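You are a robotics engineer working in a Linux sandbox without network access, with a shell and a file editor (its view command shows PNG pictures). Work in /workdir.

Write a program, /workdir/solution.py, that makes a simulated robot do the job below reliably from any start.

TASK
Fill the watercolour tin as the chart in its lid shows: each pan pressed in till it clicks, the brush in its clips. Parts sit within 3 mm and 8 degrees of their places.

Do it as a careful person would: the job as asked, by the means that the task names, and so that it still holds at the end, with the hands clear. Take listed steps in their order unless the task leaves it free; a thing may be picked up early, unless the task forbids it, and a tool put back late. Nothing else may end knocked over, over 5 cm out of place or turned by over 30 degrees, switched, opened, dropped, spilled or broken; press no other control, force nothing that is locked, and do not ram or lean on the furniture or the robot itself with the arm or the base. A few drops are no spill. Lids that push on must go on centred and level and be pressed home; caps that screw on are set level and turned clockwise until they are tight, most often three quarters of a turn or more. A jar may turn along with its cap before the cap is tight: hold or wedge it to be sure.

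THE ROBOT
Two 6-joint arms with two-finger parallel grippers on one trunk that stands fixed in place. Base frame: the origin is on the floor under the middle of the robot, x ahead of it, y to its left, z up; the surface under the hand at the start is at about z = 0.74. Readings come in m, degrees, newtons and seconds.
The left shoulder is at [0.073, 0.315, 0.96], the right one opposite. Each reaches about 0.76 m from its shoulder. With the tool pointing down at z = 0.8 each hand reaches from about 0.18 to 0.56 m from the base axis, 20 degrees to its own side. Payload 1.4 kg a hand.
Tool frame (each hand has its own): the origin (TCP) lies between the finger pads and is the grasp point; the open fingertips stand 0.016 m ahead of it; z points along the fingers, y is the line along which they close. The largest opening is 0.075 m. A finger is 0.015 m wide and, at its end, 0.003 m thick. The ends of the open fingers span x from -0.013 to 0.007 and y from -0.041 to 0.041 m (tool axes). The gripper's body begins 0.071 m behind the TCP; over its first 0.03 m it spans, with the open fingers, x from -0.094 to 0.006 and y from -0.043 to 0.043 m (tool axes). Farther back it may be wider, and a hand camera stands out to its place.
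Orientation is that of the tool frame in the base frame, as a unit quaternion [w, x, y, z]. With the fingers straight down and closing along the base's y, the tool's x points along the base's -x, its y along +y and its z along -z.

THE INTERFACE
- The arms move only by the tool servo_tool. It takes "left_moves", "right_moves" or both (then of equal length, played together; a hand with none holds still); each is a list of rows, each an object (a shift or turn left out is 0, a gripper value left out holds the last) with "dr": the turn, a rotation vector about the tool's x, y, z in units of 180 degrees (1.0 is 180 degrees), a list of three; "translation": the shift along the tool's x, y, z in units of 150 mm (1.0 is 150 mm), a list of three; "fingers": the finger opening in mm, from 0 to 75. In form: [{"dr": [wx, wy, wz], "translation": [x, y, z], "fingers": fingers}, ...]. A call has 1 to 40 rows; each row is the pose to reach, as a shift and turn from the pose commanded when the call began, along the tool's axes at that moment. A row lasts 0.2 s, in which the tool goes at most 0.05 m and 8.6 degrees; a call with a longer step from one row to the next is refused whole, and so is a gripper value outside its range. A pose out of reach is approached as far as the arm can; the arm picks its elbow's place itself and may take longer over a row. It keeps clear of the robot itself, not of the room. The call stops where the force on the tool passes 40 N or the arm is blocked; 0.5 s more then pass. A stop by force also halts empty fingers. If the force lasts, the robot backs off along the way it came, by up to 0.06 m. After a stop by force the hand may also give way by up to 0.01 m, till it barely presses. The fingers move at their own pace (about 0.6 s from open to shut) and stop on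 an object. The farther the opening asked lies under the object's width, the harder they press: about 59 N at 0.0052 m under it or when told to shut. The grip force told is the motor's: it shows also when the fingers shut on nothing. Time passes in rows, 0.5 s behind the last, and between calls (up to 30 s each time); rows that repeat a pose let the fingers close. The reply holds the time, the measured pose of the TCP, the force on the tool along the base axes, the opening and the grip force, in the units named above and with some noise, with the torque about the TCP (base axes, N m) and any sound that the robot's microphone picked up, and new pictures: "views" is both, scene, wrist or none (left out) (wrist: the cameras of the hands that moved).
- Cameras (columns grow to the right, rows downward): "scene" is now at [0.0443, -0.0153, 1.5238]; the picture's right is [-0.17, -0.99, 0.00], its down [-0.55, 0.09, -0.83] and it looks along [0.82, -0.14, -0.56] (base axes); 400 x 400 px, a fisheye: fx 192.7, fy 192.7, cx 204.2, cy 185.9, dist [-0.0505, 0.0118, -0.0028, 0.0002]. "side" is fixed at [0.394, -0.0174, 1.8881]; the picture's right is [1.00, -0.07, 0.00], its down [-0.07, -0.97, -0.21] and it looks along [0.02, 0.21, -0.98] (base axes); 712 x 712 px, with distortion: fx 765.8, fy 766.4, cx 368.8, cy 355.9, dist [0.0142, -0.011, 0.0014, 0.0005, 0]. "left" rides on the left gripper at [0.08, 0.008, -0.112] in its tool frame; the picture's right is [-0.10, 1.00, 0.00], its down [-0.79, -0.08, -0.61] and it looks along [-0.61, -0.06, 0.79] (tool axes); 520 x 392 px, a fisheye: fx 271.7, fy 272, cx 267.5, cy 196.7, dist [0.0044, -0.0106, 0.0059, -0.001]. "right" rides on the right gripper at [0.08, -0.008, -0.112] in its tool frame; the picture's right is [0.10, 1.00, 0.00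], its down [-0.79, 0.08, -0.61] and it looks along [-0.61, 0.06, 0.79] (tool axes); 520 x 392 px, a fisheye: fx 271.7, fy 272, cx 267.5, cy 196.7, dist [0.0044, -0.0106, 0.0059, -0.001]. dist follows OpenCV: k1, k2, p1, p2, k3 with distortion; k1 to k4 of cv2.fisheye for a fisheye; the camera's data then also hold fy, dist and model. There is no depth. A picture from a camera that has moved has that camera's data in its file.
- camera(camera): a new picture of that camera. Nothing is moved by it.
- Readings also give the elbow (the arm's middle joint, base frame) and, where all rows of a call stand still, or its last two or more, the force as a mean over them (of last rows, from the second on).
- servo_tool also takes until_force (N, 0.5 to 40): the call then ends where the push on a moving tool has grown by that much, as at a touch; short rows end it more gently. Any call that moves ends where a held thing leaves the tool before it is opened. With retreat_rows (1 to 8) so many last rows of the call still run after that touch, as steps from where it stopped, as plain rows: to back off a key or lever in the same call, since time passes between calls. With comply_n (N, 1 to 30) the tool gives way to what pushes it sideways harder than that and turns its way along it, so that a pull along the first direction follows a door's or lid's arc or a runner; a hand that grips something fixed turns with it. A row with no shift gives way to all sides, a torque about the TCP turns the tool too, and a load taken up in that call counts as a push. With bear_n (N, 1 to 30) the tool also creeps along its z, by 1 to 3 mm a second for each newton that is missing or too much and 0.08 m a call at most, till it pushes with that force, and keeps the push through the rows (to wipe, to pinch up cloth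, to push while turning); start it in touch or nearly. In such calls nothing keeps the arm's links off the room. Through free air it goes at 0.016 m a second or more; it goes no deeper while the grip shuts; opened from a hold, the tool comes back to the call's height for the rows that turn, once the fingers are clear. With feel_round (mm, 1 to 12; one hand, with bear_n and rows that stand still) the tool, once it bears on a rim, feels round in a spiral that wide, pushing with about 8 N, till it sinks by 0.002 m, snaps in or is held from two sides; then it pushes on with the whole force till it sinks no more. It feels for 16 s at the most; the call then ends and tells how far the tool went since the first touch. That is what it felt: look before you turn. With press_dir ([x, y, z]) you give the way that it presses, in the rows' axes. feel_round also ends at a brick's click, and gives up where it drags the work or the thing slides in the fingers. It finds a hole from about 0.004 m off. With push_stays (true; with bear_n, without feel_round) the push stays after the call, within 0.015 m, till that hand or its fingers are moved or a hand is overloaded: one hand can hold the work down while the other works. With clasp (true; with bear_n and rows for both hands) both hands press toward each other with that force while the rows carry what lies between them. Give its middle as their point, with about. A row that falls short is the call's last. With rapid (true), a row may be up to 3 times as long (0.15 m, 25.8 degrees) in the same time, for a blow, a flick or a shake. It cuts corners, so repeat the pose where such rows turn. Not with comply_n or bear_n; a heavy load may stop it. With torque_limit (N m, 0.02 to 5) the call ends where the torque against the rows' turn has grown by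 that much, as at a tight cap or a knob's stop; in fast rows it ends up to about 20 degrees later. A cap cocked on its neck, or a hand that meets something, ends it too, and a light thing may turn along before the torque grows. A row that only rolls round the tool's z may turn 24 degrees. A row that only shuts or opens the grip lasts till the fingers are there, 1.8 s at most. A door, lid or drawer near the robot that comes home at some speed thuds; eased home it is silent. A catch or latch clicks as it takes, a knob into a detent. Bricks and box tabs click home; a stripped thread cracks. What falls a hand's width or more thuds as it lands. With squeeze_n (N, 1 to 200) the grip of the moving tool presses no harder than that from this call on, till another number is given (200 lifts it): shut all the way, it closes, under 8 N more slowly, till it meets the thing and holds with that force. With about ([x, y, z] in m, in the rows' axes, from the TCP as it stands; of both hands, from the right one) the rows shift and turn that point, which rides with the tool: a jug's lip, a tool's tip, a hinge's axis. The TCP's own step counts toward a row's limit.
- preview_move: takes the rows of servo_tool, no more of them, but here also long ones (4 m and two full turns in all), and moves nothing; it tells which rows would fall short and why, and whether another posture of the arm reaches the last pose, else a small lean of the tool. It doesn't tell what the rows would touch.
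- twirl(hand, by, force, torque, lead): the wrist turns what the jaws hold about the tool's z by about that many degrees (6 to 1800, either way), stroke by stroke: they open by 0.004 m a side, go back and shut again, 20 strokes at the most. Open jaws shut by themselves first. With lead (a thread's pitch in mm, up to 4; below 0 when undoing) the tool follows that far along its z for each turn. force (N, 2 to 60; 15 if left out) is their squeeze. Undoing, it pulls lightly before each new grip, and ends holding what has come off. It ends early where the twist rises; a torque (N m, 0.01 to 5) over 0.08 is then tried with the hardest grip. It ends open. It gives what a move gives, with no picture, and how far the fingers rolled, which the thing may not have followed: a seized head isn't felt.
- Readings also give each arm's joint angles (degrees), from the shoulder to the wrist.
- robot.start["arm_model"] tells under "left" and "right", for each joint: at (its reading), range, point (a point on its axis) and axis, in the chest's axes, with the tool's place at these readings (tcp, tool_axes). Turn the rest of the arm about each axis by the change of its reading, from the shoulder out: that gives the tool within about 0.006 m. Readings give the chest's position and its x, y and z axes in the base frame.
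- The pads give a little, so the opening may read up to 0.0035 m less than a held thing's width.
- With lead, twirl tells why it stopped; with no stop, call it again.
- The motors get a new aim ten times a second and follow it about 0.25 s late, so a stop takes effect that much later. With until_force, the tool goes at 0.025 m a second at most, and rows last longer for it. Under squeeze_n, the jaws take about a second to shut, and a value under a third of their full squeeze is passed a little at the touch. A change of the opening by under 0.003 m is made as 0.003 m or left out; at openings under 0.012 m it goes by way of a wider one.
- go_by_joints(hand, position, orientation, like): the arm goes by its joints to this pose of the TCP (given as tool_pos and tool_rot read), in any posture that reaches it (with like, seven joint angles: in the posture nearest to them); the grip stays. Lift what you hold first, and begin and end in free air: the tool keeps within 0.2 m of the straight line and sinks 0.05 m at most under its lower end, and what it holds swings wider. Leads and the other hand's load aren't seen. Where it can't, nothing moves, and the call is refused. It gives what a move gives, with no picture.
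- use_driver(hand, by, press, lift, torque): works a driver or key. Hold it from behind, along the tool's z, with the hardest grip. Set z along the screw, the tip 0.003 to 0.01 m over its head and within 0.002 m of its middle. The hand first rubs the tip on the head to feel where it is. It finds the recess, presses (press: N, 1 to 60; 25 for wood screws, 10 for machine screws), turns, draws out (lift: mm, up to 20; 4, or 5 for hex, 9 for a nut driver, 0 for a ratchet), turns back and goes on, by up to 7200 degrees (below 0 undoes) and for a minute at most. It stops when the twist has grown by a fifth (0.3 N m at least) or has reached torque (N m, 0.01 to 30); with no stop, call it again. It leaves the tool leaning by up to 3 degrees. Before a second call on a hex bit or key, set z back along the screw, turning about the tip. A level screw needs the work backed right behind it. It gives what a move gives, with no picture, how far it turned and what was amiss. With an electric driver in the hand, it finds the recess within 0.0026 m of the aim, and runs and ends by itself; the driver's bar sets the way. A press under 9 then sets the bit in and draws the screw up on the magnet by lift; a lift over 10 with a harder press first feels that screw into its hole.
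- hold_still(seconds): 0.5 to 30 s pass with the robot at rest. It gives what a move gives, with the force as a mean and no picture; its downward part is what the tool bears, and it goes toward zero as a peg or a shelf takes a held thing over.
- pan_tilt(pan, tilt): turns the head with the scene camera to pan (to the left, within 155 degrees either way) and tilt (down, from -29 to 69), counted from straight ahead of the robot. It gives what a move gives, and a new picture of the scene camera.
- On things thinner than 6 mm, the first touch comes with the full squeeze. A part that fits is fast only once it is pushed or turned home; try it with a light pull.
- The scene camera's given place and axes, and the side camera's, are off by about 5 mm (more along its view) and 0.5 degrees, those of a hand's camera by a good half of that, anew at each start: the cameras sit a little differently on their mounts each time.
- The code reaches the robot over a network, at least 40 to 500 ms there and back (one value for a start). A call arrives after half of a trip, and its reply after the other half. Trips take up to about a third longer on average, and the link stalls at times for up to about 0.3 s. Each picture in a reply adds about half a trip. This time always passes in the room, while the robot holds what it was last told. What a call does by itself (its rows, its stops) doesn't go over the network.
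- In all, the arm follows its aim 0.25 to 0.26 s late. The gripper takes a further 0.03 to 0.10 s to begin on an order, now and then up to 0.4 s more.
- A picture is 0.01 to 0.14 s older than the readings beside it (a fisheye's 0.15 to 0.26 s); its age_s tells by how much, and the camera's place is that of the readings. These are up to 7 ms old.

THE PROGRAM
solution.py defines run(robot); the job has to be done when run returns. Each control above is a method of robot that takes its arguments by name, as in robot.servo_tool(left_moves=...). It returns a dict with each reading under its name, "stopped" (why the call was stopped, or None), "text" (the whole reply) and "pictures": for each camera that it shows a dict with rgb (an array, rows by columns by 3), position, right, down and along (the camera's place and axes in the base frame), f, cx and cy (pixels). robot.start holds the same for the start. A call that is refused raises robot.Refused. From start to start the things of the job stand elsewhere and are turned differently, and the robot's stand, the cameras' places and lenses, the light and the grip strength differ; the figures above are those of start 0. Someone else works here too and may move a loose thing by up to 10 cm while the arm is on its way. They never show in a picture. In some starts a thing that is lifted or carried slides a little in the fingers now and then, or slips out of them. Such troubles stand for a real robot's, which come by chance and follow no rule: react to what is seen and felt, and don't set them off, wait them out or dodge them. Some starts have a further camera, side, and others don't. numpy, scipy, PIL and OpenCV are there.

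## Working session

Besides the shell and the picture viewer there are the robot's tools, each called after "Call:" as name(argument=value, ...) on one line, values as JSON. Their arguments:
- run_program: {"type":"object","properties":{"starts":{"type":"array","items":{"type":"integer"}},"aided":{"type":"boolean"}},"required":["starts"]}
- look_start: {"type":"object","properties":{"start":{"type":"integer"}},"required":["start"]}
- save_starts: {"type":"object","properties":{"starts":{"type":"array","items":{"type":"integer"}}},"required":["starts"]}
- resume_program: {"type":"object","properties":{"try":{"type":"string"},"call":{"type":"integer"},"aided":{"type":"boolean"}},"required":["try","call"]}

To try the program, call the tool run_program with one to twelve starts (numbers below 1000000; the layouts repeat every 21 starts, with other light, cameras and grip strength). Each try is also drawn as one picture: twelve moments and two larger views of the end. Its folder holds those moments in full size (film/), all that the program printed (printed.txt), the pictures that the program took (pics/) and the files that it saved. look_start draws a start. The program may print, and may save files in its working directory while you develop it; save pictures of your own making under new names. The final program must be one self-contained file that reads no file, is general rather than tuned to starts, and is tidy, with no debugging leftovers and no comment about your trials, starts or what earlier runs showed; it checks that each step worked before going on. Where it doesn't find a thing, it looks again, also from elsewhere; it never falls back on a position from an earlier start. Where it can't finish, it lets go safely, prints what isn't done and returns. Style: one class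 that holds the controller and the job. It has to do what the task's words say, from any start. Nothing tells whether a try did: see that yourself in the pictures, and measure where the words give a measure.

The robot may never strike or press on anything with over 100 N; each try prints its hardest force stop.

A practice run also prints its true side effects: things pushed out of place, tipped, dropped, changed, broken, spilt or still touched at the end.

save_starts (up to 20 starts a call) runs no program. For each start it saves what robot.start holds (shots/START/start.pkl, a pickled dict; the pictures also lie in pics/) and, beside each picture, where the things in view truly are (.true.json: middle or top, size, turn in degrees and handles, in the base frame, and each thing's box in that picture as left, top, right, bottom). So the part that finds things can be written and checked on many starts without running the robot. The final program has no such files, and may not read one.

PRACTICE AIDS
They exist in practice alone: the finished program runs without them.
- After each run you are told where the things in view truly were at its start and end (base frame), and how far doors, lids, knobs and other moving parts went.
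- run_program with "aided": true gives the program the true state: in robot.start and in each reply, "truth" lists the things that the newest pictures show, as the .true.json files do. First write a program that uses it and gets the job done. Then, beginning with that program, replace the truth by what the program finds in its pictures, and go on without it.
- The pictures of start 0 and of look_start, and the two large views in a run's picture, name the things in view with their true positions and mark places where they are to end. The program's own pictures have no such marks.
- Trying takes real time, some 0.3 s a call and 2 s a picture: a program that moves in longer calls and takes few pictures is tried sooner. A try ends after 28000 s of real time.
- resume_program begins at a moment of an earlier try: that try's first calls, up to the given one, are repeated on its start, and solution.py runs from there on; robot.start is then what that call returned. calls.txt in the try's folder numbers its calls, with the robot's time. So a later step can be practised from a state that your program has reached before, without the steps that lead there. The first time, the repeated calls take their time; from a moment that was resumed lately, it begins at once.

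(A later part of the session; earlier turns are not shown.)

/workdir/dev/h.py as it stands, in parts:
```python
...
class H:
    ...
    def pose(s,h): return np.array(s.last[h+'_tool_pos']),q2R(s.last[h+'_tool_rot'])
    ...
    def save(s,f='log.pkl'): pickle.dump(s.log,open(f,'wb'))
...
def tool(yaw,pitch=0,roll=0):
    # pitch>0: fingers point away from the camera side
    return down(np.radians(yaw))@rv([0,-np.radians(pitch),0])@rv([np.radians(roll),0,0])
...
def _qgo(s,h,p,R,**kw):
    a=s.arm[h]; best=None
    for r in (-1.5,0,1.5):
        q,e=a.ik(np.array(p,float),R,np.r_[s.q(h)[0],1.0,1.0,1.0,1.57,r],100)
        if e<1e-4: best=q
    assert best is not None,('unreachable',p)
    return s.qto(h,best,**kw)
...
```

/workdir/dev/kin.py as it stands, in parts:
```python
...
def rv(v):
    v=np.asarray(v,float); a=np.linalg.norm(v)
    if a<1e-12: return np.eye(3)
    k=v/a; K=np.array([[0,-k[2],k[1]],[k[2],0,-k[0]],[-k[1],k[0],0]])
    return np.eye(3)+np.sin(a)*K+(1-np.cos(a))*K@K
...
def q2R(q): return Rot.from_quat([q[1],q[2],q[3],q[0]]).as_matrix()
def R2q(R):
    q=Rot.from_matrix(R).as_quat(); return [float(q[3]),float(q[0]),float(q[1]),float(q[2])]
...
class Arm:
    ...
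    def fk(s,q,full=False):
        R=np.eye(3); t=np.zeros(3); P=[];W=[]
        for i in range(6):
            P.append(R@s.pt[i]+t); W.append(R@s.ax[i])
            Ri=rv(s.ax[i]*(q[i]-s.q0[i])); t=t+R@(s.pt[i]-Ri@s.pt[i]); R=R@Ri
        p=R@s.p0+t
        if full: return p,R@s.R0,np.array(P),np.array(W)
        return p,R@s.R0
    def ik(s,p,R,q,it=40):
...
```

View /workdir/dev/t.png

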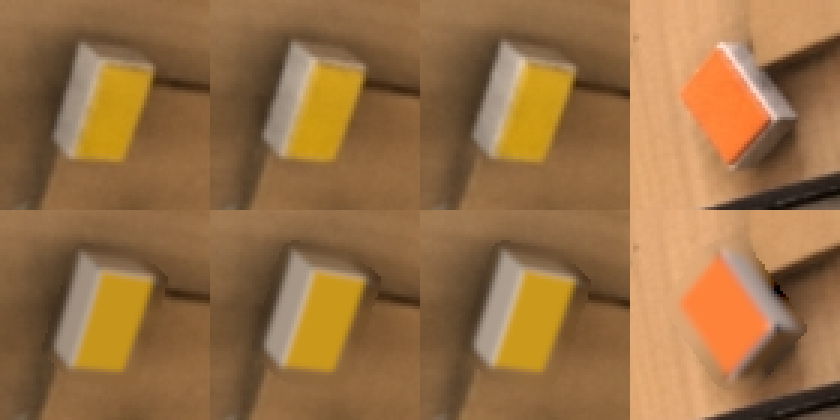

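```bash
cd /workdir && cat > solution.py <<'E'
import sys,os,time
sys.path.insert(0,'/workdir/dev')
from h import *
np.set_printoptions(suppress=True,linewidth=200,precision=2)
def run(robot):
    g=H(robot)
    try:
        h='left'; a=g.arm[h]
        g.home(h,[0.40,0.20,0.92],tool(0,10))
        g.qgo(h,[0.46,0.06,0.90],tool(-4,0),fingers=40)
        g.qgo(h,[0.46,0.035,0.80],tool(-4,0),hold=2)
        def qm():
            q=g.q(h); p,R,P,W=a.fk(q,True); Jv=np.cross(W,p-P).T
            return q+np.linalg.solve(Jv.T@Jv/1e-8+np.eye(6)/5e-4**2,Jv.T@(g.pose(h)[0]-p)/1e-8)
        g.qrows(h,[qm()]*2)
        q0=qm(); p0=g.pose(h)[0]
        def show(tag): print(len(g.log)-1,tag,np.degrees(qm()-q0),(g.pose(h)[0]-p0)*1e3)
        d=np.radians([0,0,0,1,1,0])
        for sg in (1,-1):
            for A in (.8,1.0,1.1,1.2,1.3,1.4,1.5,1.6,1.6,1.8,2.0,1.5,1.3):
                q=qm(); g.qrows(h,[q+sg*A*d,q]); show('pulse %.1f'%(sg*A))
        for sg in (1,-1):
            for A in (.8,.9,1.0,1.1,1.2,1.3,1.4):
                q=qm(); g.qrows(h,[q+sg*A*d]*3+[q]); show('long %.1f'%(sg*A))
        d=np.radians([.5,0,0,1.2,1.1,.8])
        for sg in (1,1,1,1,-1,-1,-1,-1,1,1,1):
            q=qm(); g.qrows(h,[q+sg*(d+np.radians([.25,0,0,.3,.3,.4]))]*3+[q+sg*np.radians([.25,0,0,.3,.3,.4])]*2,views='wrist'); show('play %d'%sg)
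        g.qgo(h,[0.46,0.06,0.90],tool(-4,0),fingers=50)
        for p,y,pi in [([.424,.197,.80],-12,0),([.424,.197,.785],-60,10),([.443,.281,.79],19,0),([.443,.281,.79],70,20),([.406,.33,.79],-53,0),([.495,.345,.80],-54,10),([.495,.345,.80],80,20),([.495,.345,.80],0,20),([.56,.301,.80],85,10),([.56,.301,.80],0,25),([.526,.206,.79],0,10)]:
            try: g.qgo(h,p,tool(y,pi),hold=3,views='wrist')
            except AssertionError as e: print(e)
        g.qgo(h,[0.35,0.35,0.95],tool(0,10))
        h='right'
        g.home(h,[0.40,-0.25,0.92],tool(0,10))
        for p,y,pi in [([.45,-.2,.88],0,10),([.473,-.227,.80],-42,0),([.473,-.227,.80],40,10),([.57,-.23,.80],-5,25),([.57,-.23,.80],90,10),([.57,-.23,.81],-80,10),([.55,-.12,.82],0,25),([.51,-.15,.80],0,15),([.426,-.17,.81],90,0),([.426,-.17,.81],-90,0)]:
            try: g.qgo(h,p,tool(y,pi),fingers=50,hold=3,views='wrist')
            except AssertionError as e: print(e)
    finally:
        g.save()
E
```

```text
(no output)
```

Call:
run_program(starts=[26])

```text
start 26: the program crashed; ended at 1 s after 1 calls; force stops 0; side effects: none; picture: runs/007_start26/film.png
truly, at the start (base frame, m): watercolour tin middle [0.44, 0.035, 0.746], turned 176.0 degrees; travel brush middle [0.426, -0.17, 0.762], turned -90.0 degrees; gamboge pan middle [0.443, 0.281, 0.754], turned 19.0 degrees; cadmium pan middle [0.574, -0.105, 0.75], turned 157.0 degrees; crimson pan middle [0.495, 0.345, 0.749], turned -54.0 degrees; mauve pan middle [0.579, -0.23, 0.749], turned -5.0 degrees; cobalt pan middle [0.424, 0.197, 0.754], turned 78.0 degrees; viridian pan middle [0.569, 0.301, 0.753], turned 85.0 degrees; umber pan middle [0.473, -0.227, 0.754], turned -42.0 degrees; lampblack pan middle [0.406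, 0.33, 0.751], turned 127.0 degrees; pan board middle [0.489, 0.257, 0.744], turned -91.0 degrees; turquoise pan middle [0.526, 0.206, 0.754], turned -91.0 degrees; watercolour tin lid middle [0.435, -0.036, 0.795], turned to 112.0 degrees (shut 0.0, open 112.0); brush board middle [0.488, -0.17, 0.751], turned -90.0 degrees; rose pan middle [0.518, -0.151, 0.754], turned -90.0 degrees
truly, at the end (base frame, m): watercolour tin middle [0.44, 0.035, 0.746], turned 176.0 degrees; travel brush middle [0.426, -0.17, 0.762], turned -90.0 degrees; gamboge pan middle [0.443, 0.281, 0.754], turned 19.0 degrees; cadmium pan middle [0.574, -0.105, 0.75], turned 157.0 degrees; crimson pan middle [0.495, 0.345, 0.749], turned -54.0 degrees; mauve pan middle [0.579, -0.23, 0.749], turned -5.0 degrees; cobalt pan middle [0.424, 0.197, 0.754], turned 78.0 degrees; viridian pan middle [0.569, 0.301, 0.753], turned 85.0 degrees; umber pan middle [0.473, -0.227, 0.754], turned -42.0 degrees; lampblack pan middle [0.406, 0.33, 0.751], turned 127.0 degrees; pan board middle [0.489, 0.257, 0.744], turned -91.0 degrees; turquoise pan middle [0.526, 0.206, 0.754], turned -91.0 degrees; watercolour tin lid middle [0.435, -0.036, 0.795], turned to 112.0 degrees (shut 0.0, open 112.0); brush board middle [0.488, -0.17, 0.751], turned -90.0 degrees; etching paper middle [0.77, 0.19, 0.85], its own corners [[0.695, 0.095, 0.85], [0.845, 0.095, 0.85], [0.845, 0.285, 0.85], [0.695, 0.285, 0.85]], 100% lying open; rose pan middle [0.518, -0.151, 0.754], turned -90.0 degrees
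truly, parts that move: watercolour tin lid turns from 0 (shut) to 112 (open) degrees: 112 at the start, 112 to 112 on the way, 112 at the end
Traceback (most recent call last):
  File "solution.py", line 10, in run
    g.qgo(h,[0.46,0.06,0.90],tool(-4,0),fingers=40)
    ~~~~~^^^^^^^^^^^^^^^^^^^^^^^^^^^^^^^^^^^^^^^^^^
  File "/workdir/dev/h.py", line 50, in _qgo
    assert best is not None,('unreachable',p)
           ^^^^^^^^^^^^^^^^
AssertionError: ('unreachable', [0.46, 0.06, 0.9])
```

```bash
cd /workdir && head -45 runs/007_start26/printed.txt
```

```text
Traceback (most recent call last):
  File "solution.py", line 10, in run
    g.qgo(h,[0.46,0.06,0.90],tool(-4,0),fingers=40)
    ~~~~~^^^^^^^^^^^^^^^^^^^^^^^^^^^^^^^^^^^^^^^^^^
  File "/workdir/dev/h.py", line 50, in _qgo
    assert best is not None,('unreachable',p)
           ^^^^^^^^^^^^^^^^
AssertionError: ('unreachable', [0.46, 0.06, 0.9])
```

```bash
cd /workdir && python3 - <<'E'
s=open('dev/h.py').read()
s=s.replace('''    for r in (-1.5,0,1.5):
        q,e=a.ik(np.array(p,float),R,np.r_[s.q(h)[0],1.0,1.0,1.0,1.57,r],100)
        if e<1e-4: best=q
''','''    u=np.array(p)-a.pt[0]; u=np.array([u[1],-u[0],0]); u/=np.linalg.norm(u)
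    for lean in range(0,40,5):
        for r in (-1.5,0,1.5):
            q,e=a.ik(np.array(p,float),rv(u*np.radians(lean))@R,np.r_[s.q(h)[0],1.0,1.0,1.0,1.57,r],100)
            if e<1e-4 and np.minimum(q-a.lim[:,0],a.lim[:,1]-q).min()>.05: best=q
        if best is not None: break
''')
s+='''
class Fake:
    def __init__(s,n):
        s.start=pickle.load(open(f'/workdir/shots/{n}/start.pkl','rb')); s.r=dict(s.start); s.a={k:Arm(s.start,k) for k in('left','right')}
    def set(s,h,p,R):
        q,e=s.a[h].ik(p,R,np.radians(s.r[h+'_joint angles'])[J],100); assert e<1e-3,(p,e)
        s.r={**s.r,h+'_tool_pos':p,h+'_tool_rot':R2q(R),h+'_joint angles':np.degrees(np.insert(q,2,0))}
    def go_by_joints(s,hand,position,orientation): s.set(hand,np.array(position),q2R(orientation)); return dict(s.r)
    def servo_tool(s,**k):
        for h in('left','right'):
            p,R=np.array(s.r[h+'_tool_pos']),q2R(s.r[h+'_tool_rot'])
            for w in k.get(h+'_moves',[]): s.set(h,p+R@w['translation']*.15,R@rv(np.array(w['dr'])*np.pi))
        return dict(s.r)
'''
open('dev/h.py','w').write(s)
E
mkdir -p /tmp/dry && cd /tmp/dry && python3 -c "
import sys; sys.path.insert(0,'/workdir'); import solution; solution.run(solution.Fake(5))" | grep -v 'pulse\|long\|play'
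```

```text
(no output)
```

Call:
run_program(starts=[26])

```text
start 26: the program ran to its end; ended at 175 s after 79 calls; force stops 0; side effects: none; picture: runs/008_start26/film.png
truly, at the start (base frame, m): watercolour tin middle [0.44, 0.035, 0.746], turned 176.0 degrees; travel brush middle [0.426, -0.17, 0.762], turned -90.0 degrees; gamboge pan middle [0.443, 0.281, 0.754], turned 19.0 degrees; cadmium pan middle [0.574, -0.105, 0.75], turned 157.0 degrees; crimson pan middle [0.495, 0.345, 0.749], turned -54.0 degrees; mauve pan middle [0.579, -0.23, 0.749], turned -5.0 degrees; cobalt pan middle [0.424, 0.197, 0.754], turned 78.0 degrees; viridian pan middle [0.569, 0.301, 0.753], turned 85.0 degrees; umber pan middle [0.473, -0.227, 0.754], turned -42.0 degrees; lampblack pan middle [0.406, 0.33, 0.751], turned 127.0 degrees; pan board middle [0.489, 0.257, 0.744], turned -91.0 degrees; turquoise pan middle [0.526, 0.206, 0.754], turned -91.0 degrees; watercolour tin lid middle [0.435, -0.036, 0.795], turned to 112.0 degrees (shut 0.0, open 112.0); brush board middle [0.488, -0.17, 0.751], turned -90.0 degrees; rose pan middle [0.518, -0.151, 0.754], turned -90.0 degrees
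truly, at the end (base frame, m): watercolour tin middle [0.44, 0.035, 0.746], turned 176.0 degrees; travel brush middle [0.426, -0.17, 0.762], turned -90.0 degrees; gamboge pan middle [0.442, 0.282, 0.754], turned 20.0 degrees; cadmium pan middle [0.574, -0.105, 0.75], turned 157.0 degrees; crimson pan middle [0.495, 0.345, 0.749], turned -54.0 degrees; mauve pan middle [0.579, -0.23, 0.749], turned -5.0 degrees; cobalt pan middle [0.424, 0.197, 0.754], turned 78.0 degrees; viridian pan middle [0.569, 0.301, 0.753], turned 84.0 degrees; umber pan middle [0.473, -0.227, 0.754], turned -42.0 degrees; lampblack pan middle [0.406, 0.33, 0.751], turned 127.0 degrees; brush board middle [0.488, -0.17, 0.751], turned -90.0 degrees; rose pan middle [0.518, -0.151, 0.754], turned -90.0 degrees; watercolour tin lid middle [0.435, -0.036, 0.795], turned to 112.0 degrees (shut 0.0, open 112.0); pan board middle [0.489, 0.257, 0.744], turned -91.0 degrees; turquoise pan middle [0.526, 0.206, 0.754], turned -91.0 degrees
truly, parts that move: watercolour tin lid turns from 0 (shut) to 112 (open) degrees: 112 at the start, 112 to 112 on the way, 112 at the end
8  0.01] [-2.2  5.8 -4.2]
19 pulse -1.0 [-0.13  0.06  1.02  0.18  0.91 -0.  ] [-2.7  6.  -4.4]
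20 pulse -1.1 [-0.17  0.14  0.91  0.18  0.89  0.  ] [-2.4  6.  -4.6]
21 pulse -1.2 [-0.18  0.03  1.13  0.12  0.89  0.  ] [-2.8  6.3 -4.5]
22 pulse -1.3 [-0.17  0.1   0.98  0.17  0.89  0.  ] [-2.5  6.1 -4.5]
23 pulse -1.4 [-0.18  0.1   0.97  0.17  0.89  0.  ] [-2.4  6.1 -4.5]
24 pulse -1.5 [-0.14  0.04  1.09  0.16  0.91 -0.  ] [-2.8  6.1 -4.5]
25 pulse -1.6 [-0.13  0.13  0.91  0.19  0.91 -0.  ] [-2.5  5.8 -4.5]
26 pulse -1.6 [-0.02  0.07  1.33  0.19  0.81 -0.  ] [-4.7  5.7 -5.6]
27 pulse -1.8 [-0.05  0.04  1.41 -0.02  0.58  0.01] [-4.4  4.9 -5.7]
28 pulse -2.0 [-0.07  0.07  1.33 -0.1   0.39  0.  ] [-4.1  4.3 -5.7]
29 pulse -1.5 [-0.08  0.15  1.2  -0.14  0.3   0.  ] [-3.6  3.9 -5.9]
30 pulse -1.3 [-0.11 -0.05  1.5  -0.23  0.21  0.  ] [-4.   4.1 -5.4]
31 long 0.8 [-0.1   0.05  1.41 -0.22  0.2   0.  ] [-4.   4.  -5.9]
32 long 0.9 [-0.07  0.03  1.52 -0.18  0.29  0.  ] [-4.6  4.3 -6. ]
33 long 1.0 [-0.05 -0.02  1.61 -0.18  0.38  0.  ] [-4.8  4.5 -5.9]
34 long 1.1 [-0.03  0.14  1.22 -0.09  0.51 -0.  ] [-3.8  4.3 -5.8]
35 long 1.2 [-0.09  0.11  1.51 -0.1   0.7   0.  ] [-4.3  5.7 -6.6]
36 long 1.3 [-0.1   0.12  1.5   0.08  1.1   0.  ] [-4.2  7.2 -6.7]
37 long 1.4 [-0.14  0.03  1.61  0.1   1.42 -0.  ] [-3.9  8.5 -6.4]
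38 long -0.8 [-0.11  0.18  1.79  0.1   1.5  -0.  ] [-5.   9.1 -8.2]
39 long -0.9 [-0.09  0.15  1.64  0.12  1.5  -0.  ] [-4.6  8.6 -7.5]
40 long -1.0 [-0.16  0.15  1.63  0.11  1.39  0.  ] [-4.3  8.7 -7.4]
41 long -1.1 [-0.17  0.14  1.63  0.02  1.29  0.  ] [-4.1  8.4 -7.4]
42 long -1.2 [-0.18  0.14  1.64  0.02  1.19 -0.  ] [-4.3  8.2 -7.4]
43 long -1.3 [-0.19  0.12  1.73  0.03  1.1  -0.  ] [-4.7  8.3 -7.5]
44 long -1.4 [-0.23  0.11  1.79 -0.12  0.71 -0.  ] [-4.6  7.4 -7.7]
45 play 1 [ 0.    0.15  2.02 -0.01  1.1   0.2 ] [-6.5  7.4 -8.9]
46 play 1 [0.05 0.12 2.19 0.37 1.52 0.4 ] [-8.   9.1 -9. ]
47 play 1 [0.06 0.14 2.09 0.46 1.82 0.7 ] [-7.6  9.6 -8.9]
48 play 1 [0.1  0.13 2.22 0.81 2.2  1.  ] [-9.1 11.1 -8.9]
49 play -1 [-0.09  0.14  2.35  0.54  1.8   0.6 ] [-8.5 11.5 -9.6]
50 play -1 [-0.27  0.23  2.18  0.45  1.39  0.31] [-7.3 11.3 -9.7]
51 play -1 [-0.48  0.19  2.29  0.19  0.99 -0.1 ] [-6.5 11.7 -9.8]
52 play -1 [-0.61  0.22  2.22  0.11  0.6  -0.4 ] [-6.  11.6 -9.8]
53 play 1 [-0.46  0.24  2.19  0.56  0.99 -0.09] [-7.6 12.1 -9.6]
54 play 1 [-0.3   0.21  2.2   0.79  1.4   0.2 ] [-8.5 12.4 -9.3]
55 play 1 [-0.17  0.21  2.22  1.12  1.79  0.6 ] [-9.9 12.9 -9.1]
```

```bash
cd /workdir && head -30 runs/008_start26/printed.txt
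```

```text
5 pulse 0.8 [-0.05 -0.07  0.19 -0.03 -0.02  0.01] [-0.2  0.5 -0.2]
6 pulse 1.0 [-0.05 -0.14  0.31 -0.03  0.08  0.01] [-0.4  0.9 -0.2]
7 pulse 1.1 [-0.05 -0.08  0.2  -0.01  0.08  0.01] [-0.2  0.8 -0.2]
8 pulse 1.2 [-0.05 -0.08  0.2  -0.01  0.08  0.01] [-0.2  0.8 -0.2]
9 pulse 1.3 [-0.06 -0.14  0.3  -0.05  0.09  0.01] [-0.2  0.9 -0.2]
10 pulse 1.4 [-0.05 -0.02  0.03 -0.01  0.09  0.  ] [ 0.3  0.5 -0.1]
11 pulse 1.5 [-0.1  -0.19  0.09 -0.02  0.1   0.  ] [0.8 0.8 1.1]
12 pulse 1.6 [-0.06 -0.03 -0.36 -0.    0.29  0.  ] [2.1 0.2 1.4]
13 pulse 1.6 [-0.07 -0.09 -0.2  -0.01  0.39  0.  ] [1.9 0.8 1.3]
14 pulse 1.8 [-0.06 -0.12 -0.07 -0.01  0.59  0.  ] [1.7 1.5 0.9]
15 pulse 2.0 [-0.03 -0.08 -0.09  0.1   0.91 -0.  ] [1.7 2.4 0.8]
16 pulse 1.5 [-0.06 -0.05 -0.16  0.11  0.99  0.  ] [2.  2.7 0.7]
17 pulse 1.3 [-0.12 -0.2   0.19  0.08  1.01 -0.  ] [1.5 3.7 0.6]
18 pulse -0.8 [-0.14  0.03  1.    0.08  0.98  0.01] [-2.2  5.8 -4.2]
19 pulse -1.0 [-0.13  0.06  1.02  0.18  0.91 -0.  ] [-2.7  6.  -4.4]
20 pulse -1.1 [-0.17  0.14  0.91  0.18  0.89  0.  ] [-2.4  6.  -4.6]
21 pulse -1.2 [-0.18  0.03  1.13  0.12  0.89  0.  ] [-2.8  6.3 -4.5]
22 pulse -1.3 [-0.17  0.1   0.98  0.17  0.89  0.  ] [-2.5  6.1 -4.5]
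23 pulse -1.4 [-0.18  0.1   0.97  0.17  0.89  0.  ] [-2.4  6.1 -4.5]
24 pulse -1.5 [-0.14  0.04  1.09  0.16  0.91 -0.  ] [-2.8  6.1 -4.5]
25 pulse -1.6 [-0.13  0.13  0.91  0.19  0.91 -0.  ] [-2.5  5.8 -4.5]
26 pulse -1.6 [-0.02  0.07  1.33  0.19  0.81 -0.  ] [-4.7  5.7 -5.6]
27 pulse -1.8 [-0.05  0.04  1.41 -0.02  0.58  0.01] [-4.4  4.9 -5.7]
28 pulse -2.0 [-0.07  0.07  1.33 -0.1   0.39  0.  ] [-4.1  4.3 -5.7]
29 pulse -1.5 [-0.08  0.15  1.2  -0.14  0.3   0.  ] [-3.6  3.9 -5.9]
30 pulse -1.3 [-0.11 -0.05  1.5  -0.23  0.21  0.  ] [-4.   4.1 -5.4]
31 long 0.8 [-0.1   0.05  1.41 -0.22  0.2   0.  ] [-4.   4.  -5.9]
32 long 0.9 [-0.07  0.03  1.52 -0.18  0.29  0.  ] [-4.6  4.3 -6. ]
33 long 1.0 [-0.05 -0.02  1.61 -0.18  0.38  0.  ] [-4.8  4.5 -5.9]
34 long 1.1 [-0.03  0.14  1.22 -0.09  0.51 -0.  ] [-3.8  4.3 -5.8]
```

```bash
cd /workdir; ls; ls dev runs runs/008_start26; cat dev/kin.py; cat dev/h.py
```

```text
dev
pics
runs
shots
solution.py
start0
dev:
__pycache__
an1.py
ba1.py
ba2.pkl
ba2.py
ba3.pkl
ba3.py
ba4.pkl
ba4.py
cam.py
chk.py
ef.py
fing.py
h.py
kin.py
m1.png
m2.png
mont.py
mount.py
ov.py
ov2.py
pba.py
pf.py
reach.py
rect.py
summ.py
t.png
tile.py

runs:
002_start1
004_start0
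005_start21
006_start5
007_start26
008_start26

runs/008_start26:
calls.txt
film
film.png
log.pkl
pics
printed.txt
solution.py
import numpy as np
from scipy.spatial.transform import Rotation as Rot
def rv(v):
    v=np.asarray(v,float); a=np.linalg.norm(v)
    if a<1e-12: return np.eye(3)
    k=v/a; K=np.array([[0,-k[2],k[1]],[k[2],0,-k[0]],[-k[1],k[0],0]])
    return np.eye(3)+np.sin(a)*K+(1-np.cos(a))*K@K
def lg(R): return Rot.from_matrix(R).as_rotvec()
def q2R(q): return Rot.from_quat([q[1],q[2],q[3],q[0]]).as_matrix()
def R2q(R):
    q=Rot.from_matrix(R).as_quat(); return [float(q[3]),float(q[0]),float(q[1]),float(q[2])]
J=[0,1,3,4,5,6]
class Arm:
    def __init__(s,start,side):
        m=start['arm_model'][side]
        c=np.array(start['chest position']); A=np.array(start['chest axes']).T
        s.q0=np.radians(m['at'])[J]; s.lim=np.radians(m['range'])[J]
        s.pt=np.array(m['point'])[J]@A.T+c
        ax=np.array(m['axis'])[J]@A.T; s.ax=ax/np.linalg.norm(ax,axis=1)[:,None]
        s.p0=A@np.array(m['tcp'])+c
        U,_,V=np.linalg.svd(A@np.array(m['tool_axes']).T); s.R0=U@V
    def fk(s,q,full=False):
        R=np.eye(3); t=np.zeros(3); P=[];W=[]
        for i in range(6):
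            P.append(R@s.pt[i]+t); W.append(R@s.ax[i])
            Ri=rv(s.ax[i]*(q[i]-s.q0[i])); t=t+R@(s.pt[i]-Ri@s.pt[i]); R=R@Ri
        p=R@s.p0+t
        if full: return p,R@s.R0,np.array(P),np.array(W)
        return p,R@s.R0
    def ik(s,p,R,q,it=40):
        q=np.array(q,float)
        for _ in range(it):
            pp,RR,P,W=s.fk(q,True)
            e=np.r_[p-pp,0.2*lg(R@RR.T)]
            if np.linalg.norm(e)<1e-5: break
            Jm=np.vstack([np.cross(W,pp-P).T,0.2*W.T])
            dq=Jm.T@np.linalg.solve(Jm@Jm.T+1e-5*np.eye(6),e)
            dq*=min(1,0.5/np.abs(dq).max())
            q=np.clip(q+dq,s.lim[:,0],s.lim[:,1])
        return q,np.linalg.norm(e)
def down(yaw):
    # tool x along -(cos,sin)
    c,s=np.cos(yaw),np.sin(yaw)
    return np.array([[-c,-s,0],[-s,c,0],[0,0,-1.]])
import pickle,os,time,sys
from kin import *
class H:
    def __init__(s,robot):
        s.r=robot; s.last=robot.start; s.log=[('start',None,robot.start,None)]
        s.arm={k:Arm(robot.start,k) for k in('left','right')} if 'arm_model' in robot.start else None
        s.cmd={k:s.pose(k) for k in('left','right')}
    def pose(s,h): return np.array(s.last[h+'_tool_pos']),q2R(s.last[h+'_tool_rot'])
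    def q(s,h): return np.radians(s.last[h+'_joint angles'])[J]
    def rec(s,name,kw,rep,h=None):
        if 'left_tool_pos' in rep: s.last=rep
        s.log.append((name,kw,rep,dict(s.cmd)))
        return rep
    def save(s,f='log.pkl'): pickle.dump(s.log,open(f,'wb'))
    def show(s,h,tag=''):
        p,R=s.pose(h); c=s.cmd[h]; L=s.last
        snd=[l for l in L['text'].split('\n') if 'sound' in l.lower() or 'hear' in l.lower() or 'click' in l.lower()]
        print(len(s.log)-1,tag,'t=%.1f'%L['time'],'p',p.round(4),'err',((p-c[0])*1e3).round(1),np.degrees(lg(R@c[1].T)).round(1),'F',L[h+'_contact_force'],'gap',L[h+'_finger_gap'],L[h+'_finger_force'],L['stopped'],snd or '')
    def rows(s,h,poses,fingers=None,**kw):
        p0,R0=s.cmd[h]; rows=[]
        for p,R in poses:
            r={'dr':(lg(R0.T@R)/np.pi).tolist(),'translation':(R0.T@(p-p0)/0.15).tolist()}
            if fingers is not None: r['fingers']=fingers
            rows.append(r)
        kw[h+'_moves']=rows
        rep=s.r.servo_tool(**kw); s.cmd[h]=(np.array(poses[-1][0]),poses[-1][1])
        return s.rec('servo',kw,rep)
    def line(s,h,p,R=None,step=0.03,hold=1,fingers=None,**kw):
        p0,R0=s.cmd[h]; p=np.array(p,float); R=R0 if R is None else R
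        w=lg(R@R0.T); n=max(1,int(np.ceil(max(np.linalg.norm(p-p0)/step,np.degrees(np.linalg.norm(w))/7))))
        ps=[(p0+(p-p0)*i/n,rv(w*i/n)@R0) for i in range(1,n+1)]+[(p,R)]*hold
        return s.rows(h,ps,fingers,**kw)
    def go(s,h,p,R,**kw):
        rep=s.r.go_by_joints(hand=h,position=list(map(float,p)),orientation=R2q(R),**kw); s.cmd[h]=(np.array(p,float),R)
        return s.rec('go',kw,rep)
def tool(yaw,pitch=0,roll=0):
    # pitch>0: fingers point away from the camera side
    return down(np.radians(yaw))@rv([0,-np.radians(pitch),0])@rv([np.radians(roll),0,0])
def _qrows(s,h,qs,fingers=None,**kw):
    a=s.arm[h]; s.qc=getattr(s,'qc',{}); s.qc[h]=np.array(qs[-1])
    rep=s.rows(h,[a.fk(q) for q in qs],fingers,**kw); rep['qc']=np.array(qs); rep['h']=h
    return rep
def _qm(s,h):
    p,R=s.pose(h); return s.arm[h].ik(p,R,s.q(h))[0]
def _qgo(s,h,p,R,**kw):
    a=s.arm[h]; best=None
    u=np.array(p)-a.pt[0]; u=np.array([u[1],-u[0],0]); u/=np.linalg.norm(u)
    for lean in range(0,40,5):
        for r in (-1.5,0,1.5):
            q,e=a.ik(np.array(p,float),rv(u*np.radians(lean))@R,np.r_[s.q(h)[0],1.0,1.0,1.0,1.57,r],100)
            if e<1e-4 and np.minimum(q-a.lim[:,0],a.lim[:,1]-q).min()>.05: best=q
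        if best is not None: break
    assert best is not None,('unreachable',p)
    return s.qto(h,best,**kw)
def _qto(s,h,q,hold=1,**kw):
    q0=s.qc[h]; n=max(1,int(np.ceil(np.degrees(np.abs(q-q0)@np.array([1,1,1,1,1,1.]))/8)))
    while n>38:
        s.qrows(h,[q0+(q-q0)*i/n for i in range(1,31)]); q0=s.qc[h]; n-=30
    return s.qrows(h,[q0+(q-q0)*i/n for i in range(1,n+1)]+[q]*hold,**kw)
def _home(s,h,p,R):
    s.go(h,p,R); s.qc=getattr(s,'qc',{}); s.qc[h]=s.arm[h].ik(np.array(p,float),R,s.q(h))[0]
def _sq(s,h,tag=''):
    L=s.last
    print(len(s.log)-1,tag,'t=%.1f'%L['time'],'q-qc',np.degrees(s.qm(h)-s.qc[h]).round(2),'dp',((s.pose(h)[0]-s.cmd[h][0])*1e3).round(1),'F',L[h+'_contact_force'],L['stopped'] or '',[k for k in L if 'reach' in k or 'sound' in k] or '')
H.qrows=_qrows;H.qm=_qm;H.qgo=_qgo;H.qto=_qto;H.home=_home;H.sq=_sq

class Fake:
    def __init__(s,n):
        s.start=pickle.load(open(f'/workdir/shots/{n}/start.pkl','rb')); s.r=dict(s.start); s.a={k:Arm(s.start,k) for k in('left','right')}
    def set(s,h,p,R):
        q,e=s.a[h].ik(p,R,np.radians(s.r[h+'_joint angles'])[J],100); assert e<1e-3,(p,e)
        s.r={**s.r,h+'_tool_pos':p,h+'_tool_rot':R2q(R),h+'_joint angles':np.degrees(np.insert(q,2,0))}
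    def go_by_joints(s,hand,position,orientation): s.set(hand,np.array(position),q2R(orientation)); return dict(s.r)
    def servo_tool(s,**k):
        for h in('left','right'):
            p,R=np.array(s.r[h+'_tool_pos']),q2R(s.r[h+'_tool_rot'])
            for w in k.get(h+'_moves',[]): s.set(h,p+R@w['translation']*.15,R@rv(np.array(w['dr'])*np.pi))
        return dict(s.r)
```

```bash
cd /workdir; cat solution.py; cat dev/cam.py; ls runs/008_start26/pics | head -100
```

```text
import sys,os,time
sys.path.insert(0,'/workdir/dev')
from h import *
np.set_printoptions(suppress=True,linewidth=200,precision=2)
def run(robot):
    g=H(robot)
    try:
        h='left'; a=g.arm[h]
        g.home(h,[0.40,0.20,0.92],tool(0,10))
        g.qgo(h,[0.46,0.06,0.90],tool(-4,0),fingers=40)
        g.qgo(h,[0.46,0.035,0.80],tool(-4,0),hold=2)
        def qm():
            q=g.q(h); p,R,P,W=a.fk(q,True); Jv=np.cross(W,p-P).T
            return q+np.linalg.solve(Jv.T@Jv/1e-8+np.eye(6)/5e-4**2,Jv.T@(g.pose(h)[0]-p)/1e-8)
        g.qrows(h,[qm()]*2)
        q0=qm(); p0=g.pose(h)[0]
        def show(tag): print(len(g.log)-1,tag,np.degrees(qm()-q0),(g.pose(h)[0]-p0)*1e3)
        d=np.radians([0,0,0,1,1,0])
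        for sg in (1,-1):
            for A in (.8,1.0,1.1,1.2,1.3,1.4,1.5,1.6,1.6,1.8,2.0,1.5,1.3):
                q=qm(); g.qrows(h,[q+sg*A*d,q]); show('pulse %.1f'%(sg*A))
        for sg in (1,-1):
            for A in (.8,.9,1.0,1.1,1.2,1.3,1.4):
                q=qm(); g.qrows(h,[q+sg*A*d]*3+[q]); show('long %.1f'%(sg*A))
        d=np.radians([.5,0,0,1.2,1.1,.8])
        for sg in (1,1,1,1,-1,-1,-1,-1,1,1,1):
            q=qm(); g.qrows(h,[q+sg*(d+np.radians([.25,0,0,.3,.3,.4]))]*3+[q+sg*np.radians([.25,0,0,.3,.3,.4])]*2,views='wrist'); show('play %d'%sg)
        g.qgo(h,[0.46,0.06,0.90],tool(-4,0),fingers=50)
        for p,y,pi in [([.424,.197,.80],-12,0),([.424,.197,.785],-60,10),([.443,.281,.79],19,0),([.443,.281,.79],70,20),([.406,.33,.79],-53,0),([.495,.345,.80],-54,10),([.495,.345,.80],80,20),([.495,.345,.80],0,20),([.56,.301,.80],85,10),([.56,.301,.80],0,25),([.526,.206,.79],0,10)]:
            try: g.qgo(h,p,tool(y,pi),hold=3,views='wrist')
            except AssertionError as e: print(e)
        g.qgo(h,[0.35,0.35,0.95],tool(0,10))
        h='right'
        g.home(h,[0.40,-0.25,0.92],tool(0,10))
        for p,y,pi in [([.45,-.2,.88],0,10),([.473,-.227,.80],-42,0),([.473,-.227,.80],40,10),([.57,-.23,.80],-5,25),([.57,-.23,.80],90,10),([.57,-.23,.81],-80,10),([.55,-.12,.82],0,25),([.51,-.15,.80],0,15),([.426,-.17,.81],90,0),([.426,-.17,.81],-90,0)]:
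            try: g.qgo(h,p,tool(y,pi),fingers=50,hold=3,views='wrist')
            except AssertionError as e: print(e)
    finally:
        g.save()
import numpy as np,cv2,json,glob,pickle
from kin import *
class Cam:
    def __init__(s,p):
        s.rgb=p['rgb']; s.pos=np.array(p['position'],float)
        U,_,V=np.linalg.svd(np.array([p['right'],p['down'],p['along']],float).T); s.R=U@V
        s.f=np.array([p['f'],p.get('fy',p['f'])]); s.c=np.array([p['cx'],p['cy']]); s.k=np.array(p.get('dist',[0]*5)); s.fish=p.get('model')=='fisheye'
    def pc(s,X):
        r=np.hypot(X[...,0],X[...,1])+1e-12
        if s.fish:
            t=np.arctan2(r,X[...,2]); t2=t*t; k=s.k
            d=t*(1+t2*(k[0]+t2*(k[1]+t2*(k[2]+t2*k[3]))))
            return X[...,:2]*(d/r)[...,None]*s.f+s.c
        x=X[...,0]/X[...,2];y=X[...,1]/X[...,2]; r2=x*x+y*y;k=s.k
        a=1+r2*(k[0]+r2*(k[1]+r2*k[4]))
        return np.stack([x*a+2*k[2]*x*y+k[3]*(r2+2*x*x),y*a+k[2]*(r2+2*y*y)+2*k[3]*x*y],-1)*s.f+s.c
    def proj(s,X): return s.pc((np.asarray(X,float)-s.pos)@s.R)
    def rayc(s,uv):
        m=(np.asarray(uv,float)-s.c)/s.f; d=np.hypot(m[...,0],m[...,1])+1e-12; t=d.copy();k=s.k
        for _ in range(8):
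            t2=t*t; t=d/(1+t2*(k[0]+t2*(k[1]+t2*(k[2]+t2*k[3]))))
        return np.concatenate([m*(np.sin(t)/d)[...,None],np.cos(t)[...,None]],-1)
    def sample(s,X):
        uv=s.proj(X).astype(np.float32); return cv2.remap(s.rgb,uv[...,0],uv[...,1],cv2.INTER_CUBIC)
def truth(s):
    th={}
    for f in sorted(glob.glob(f'/workdir/shots/{s}/pics/*.true.json')):
        for t in json.load(open(f))['things']: th[t['name']]=t
    return th
def Rz(a): return rv([0,0,a])
000_left.json
000_left.png
000_right.json
000_right.png
000_scene.json
000_scene.png
000_side.json
000_side.png
054_left.json
054_left.png
056_left.json
056_left.png
057_left.json
057_left.png
058_left.json
058_left.png
059_left.json
059_left.png
061_left.json
061_left.png
062_left.json
062_left.png
063_left.json
063_left.png
064_left.json
064_left.png
066_left.json
066_left.png
067_left.json
067_left.png
069_left.json
069_left.png
071_left.json
071_left.png
072_left.json
072_left.png
074_left.json
074_left.png
075_left.json
075_left.png
077_left.json
077_left.png
078_left.json
078_left.png
080_left.json
080_left.png
081_left.json
081_left.png
083_left.json
083_left.png
084_left.json
084_left.png
088_right.json
088_right.png
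090_right.json
090_right.png
091_right.json
091_right.png
093_right.json
093_right.png
094_right.json
094_right.png
096_right.json
096_right.png
097_right.json
097_right.png
099_right.json
099_right.png
100_right.json
100_right.png
101_right.json
101_right.png
```

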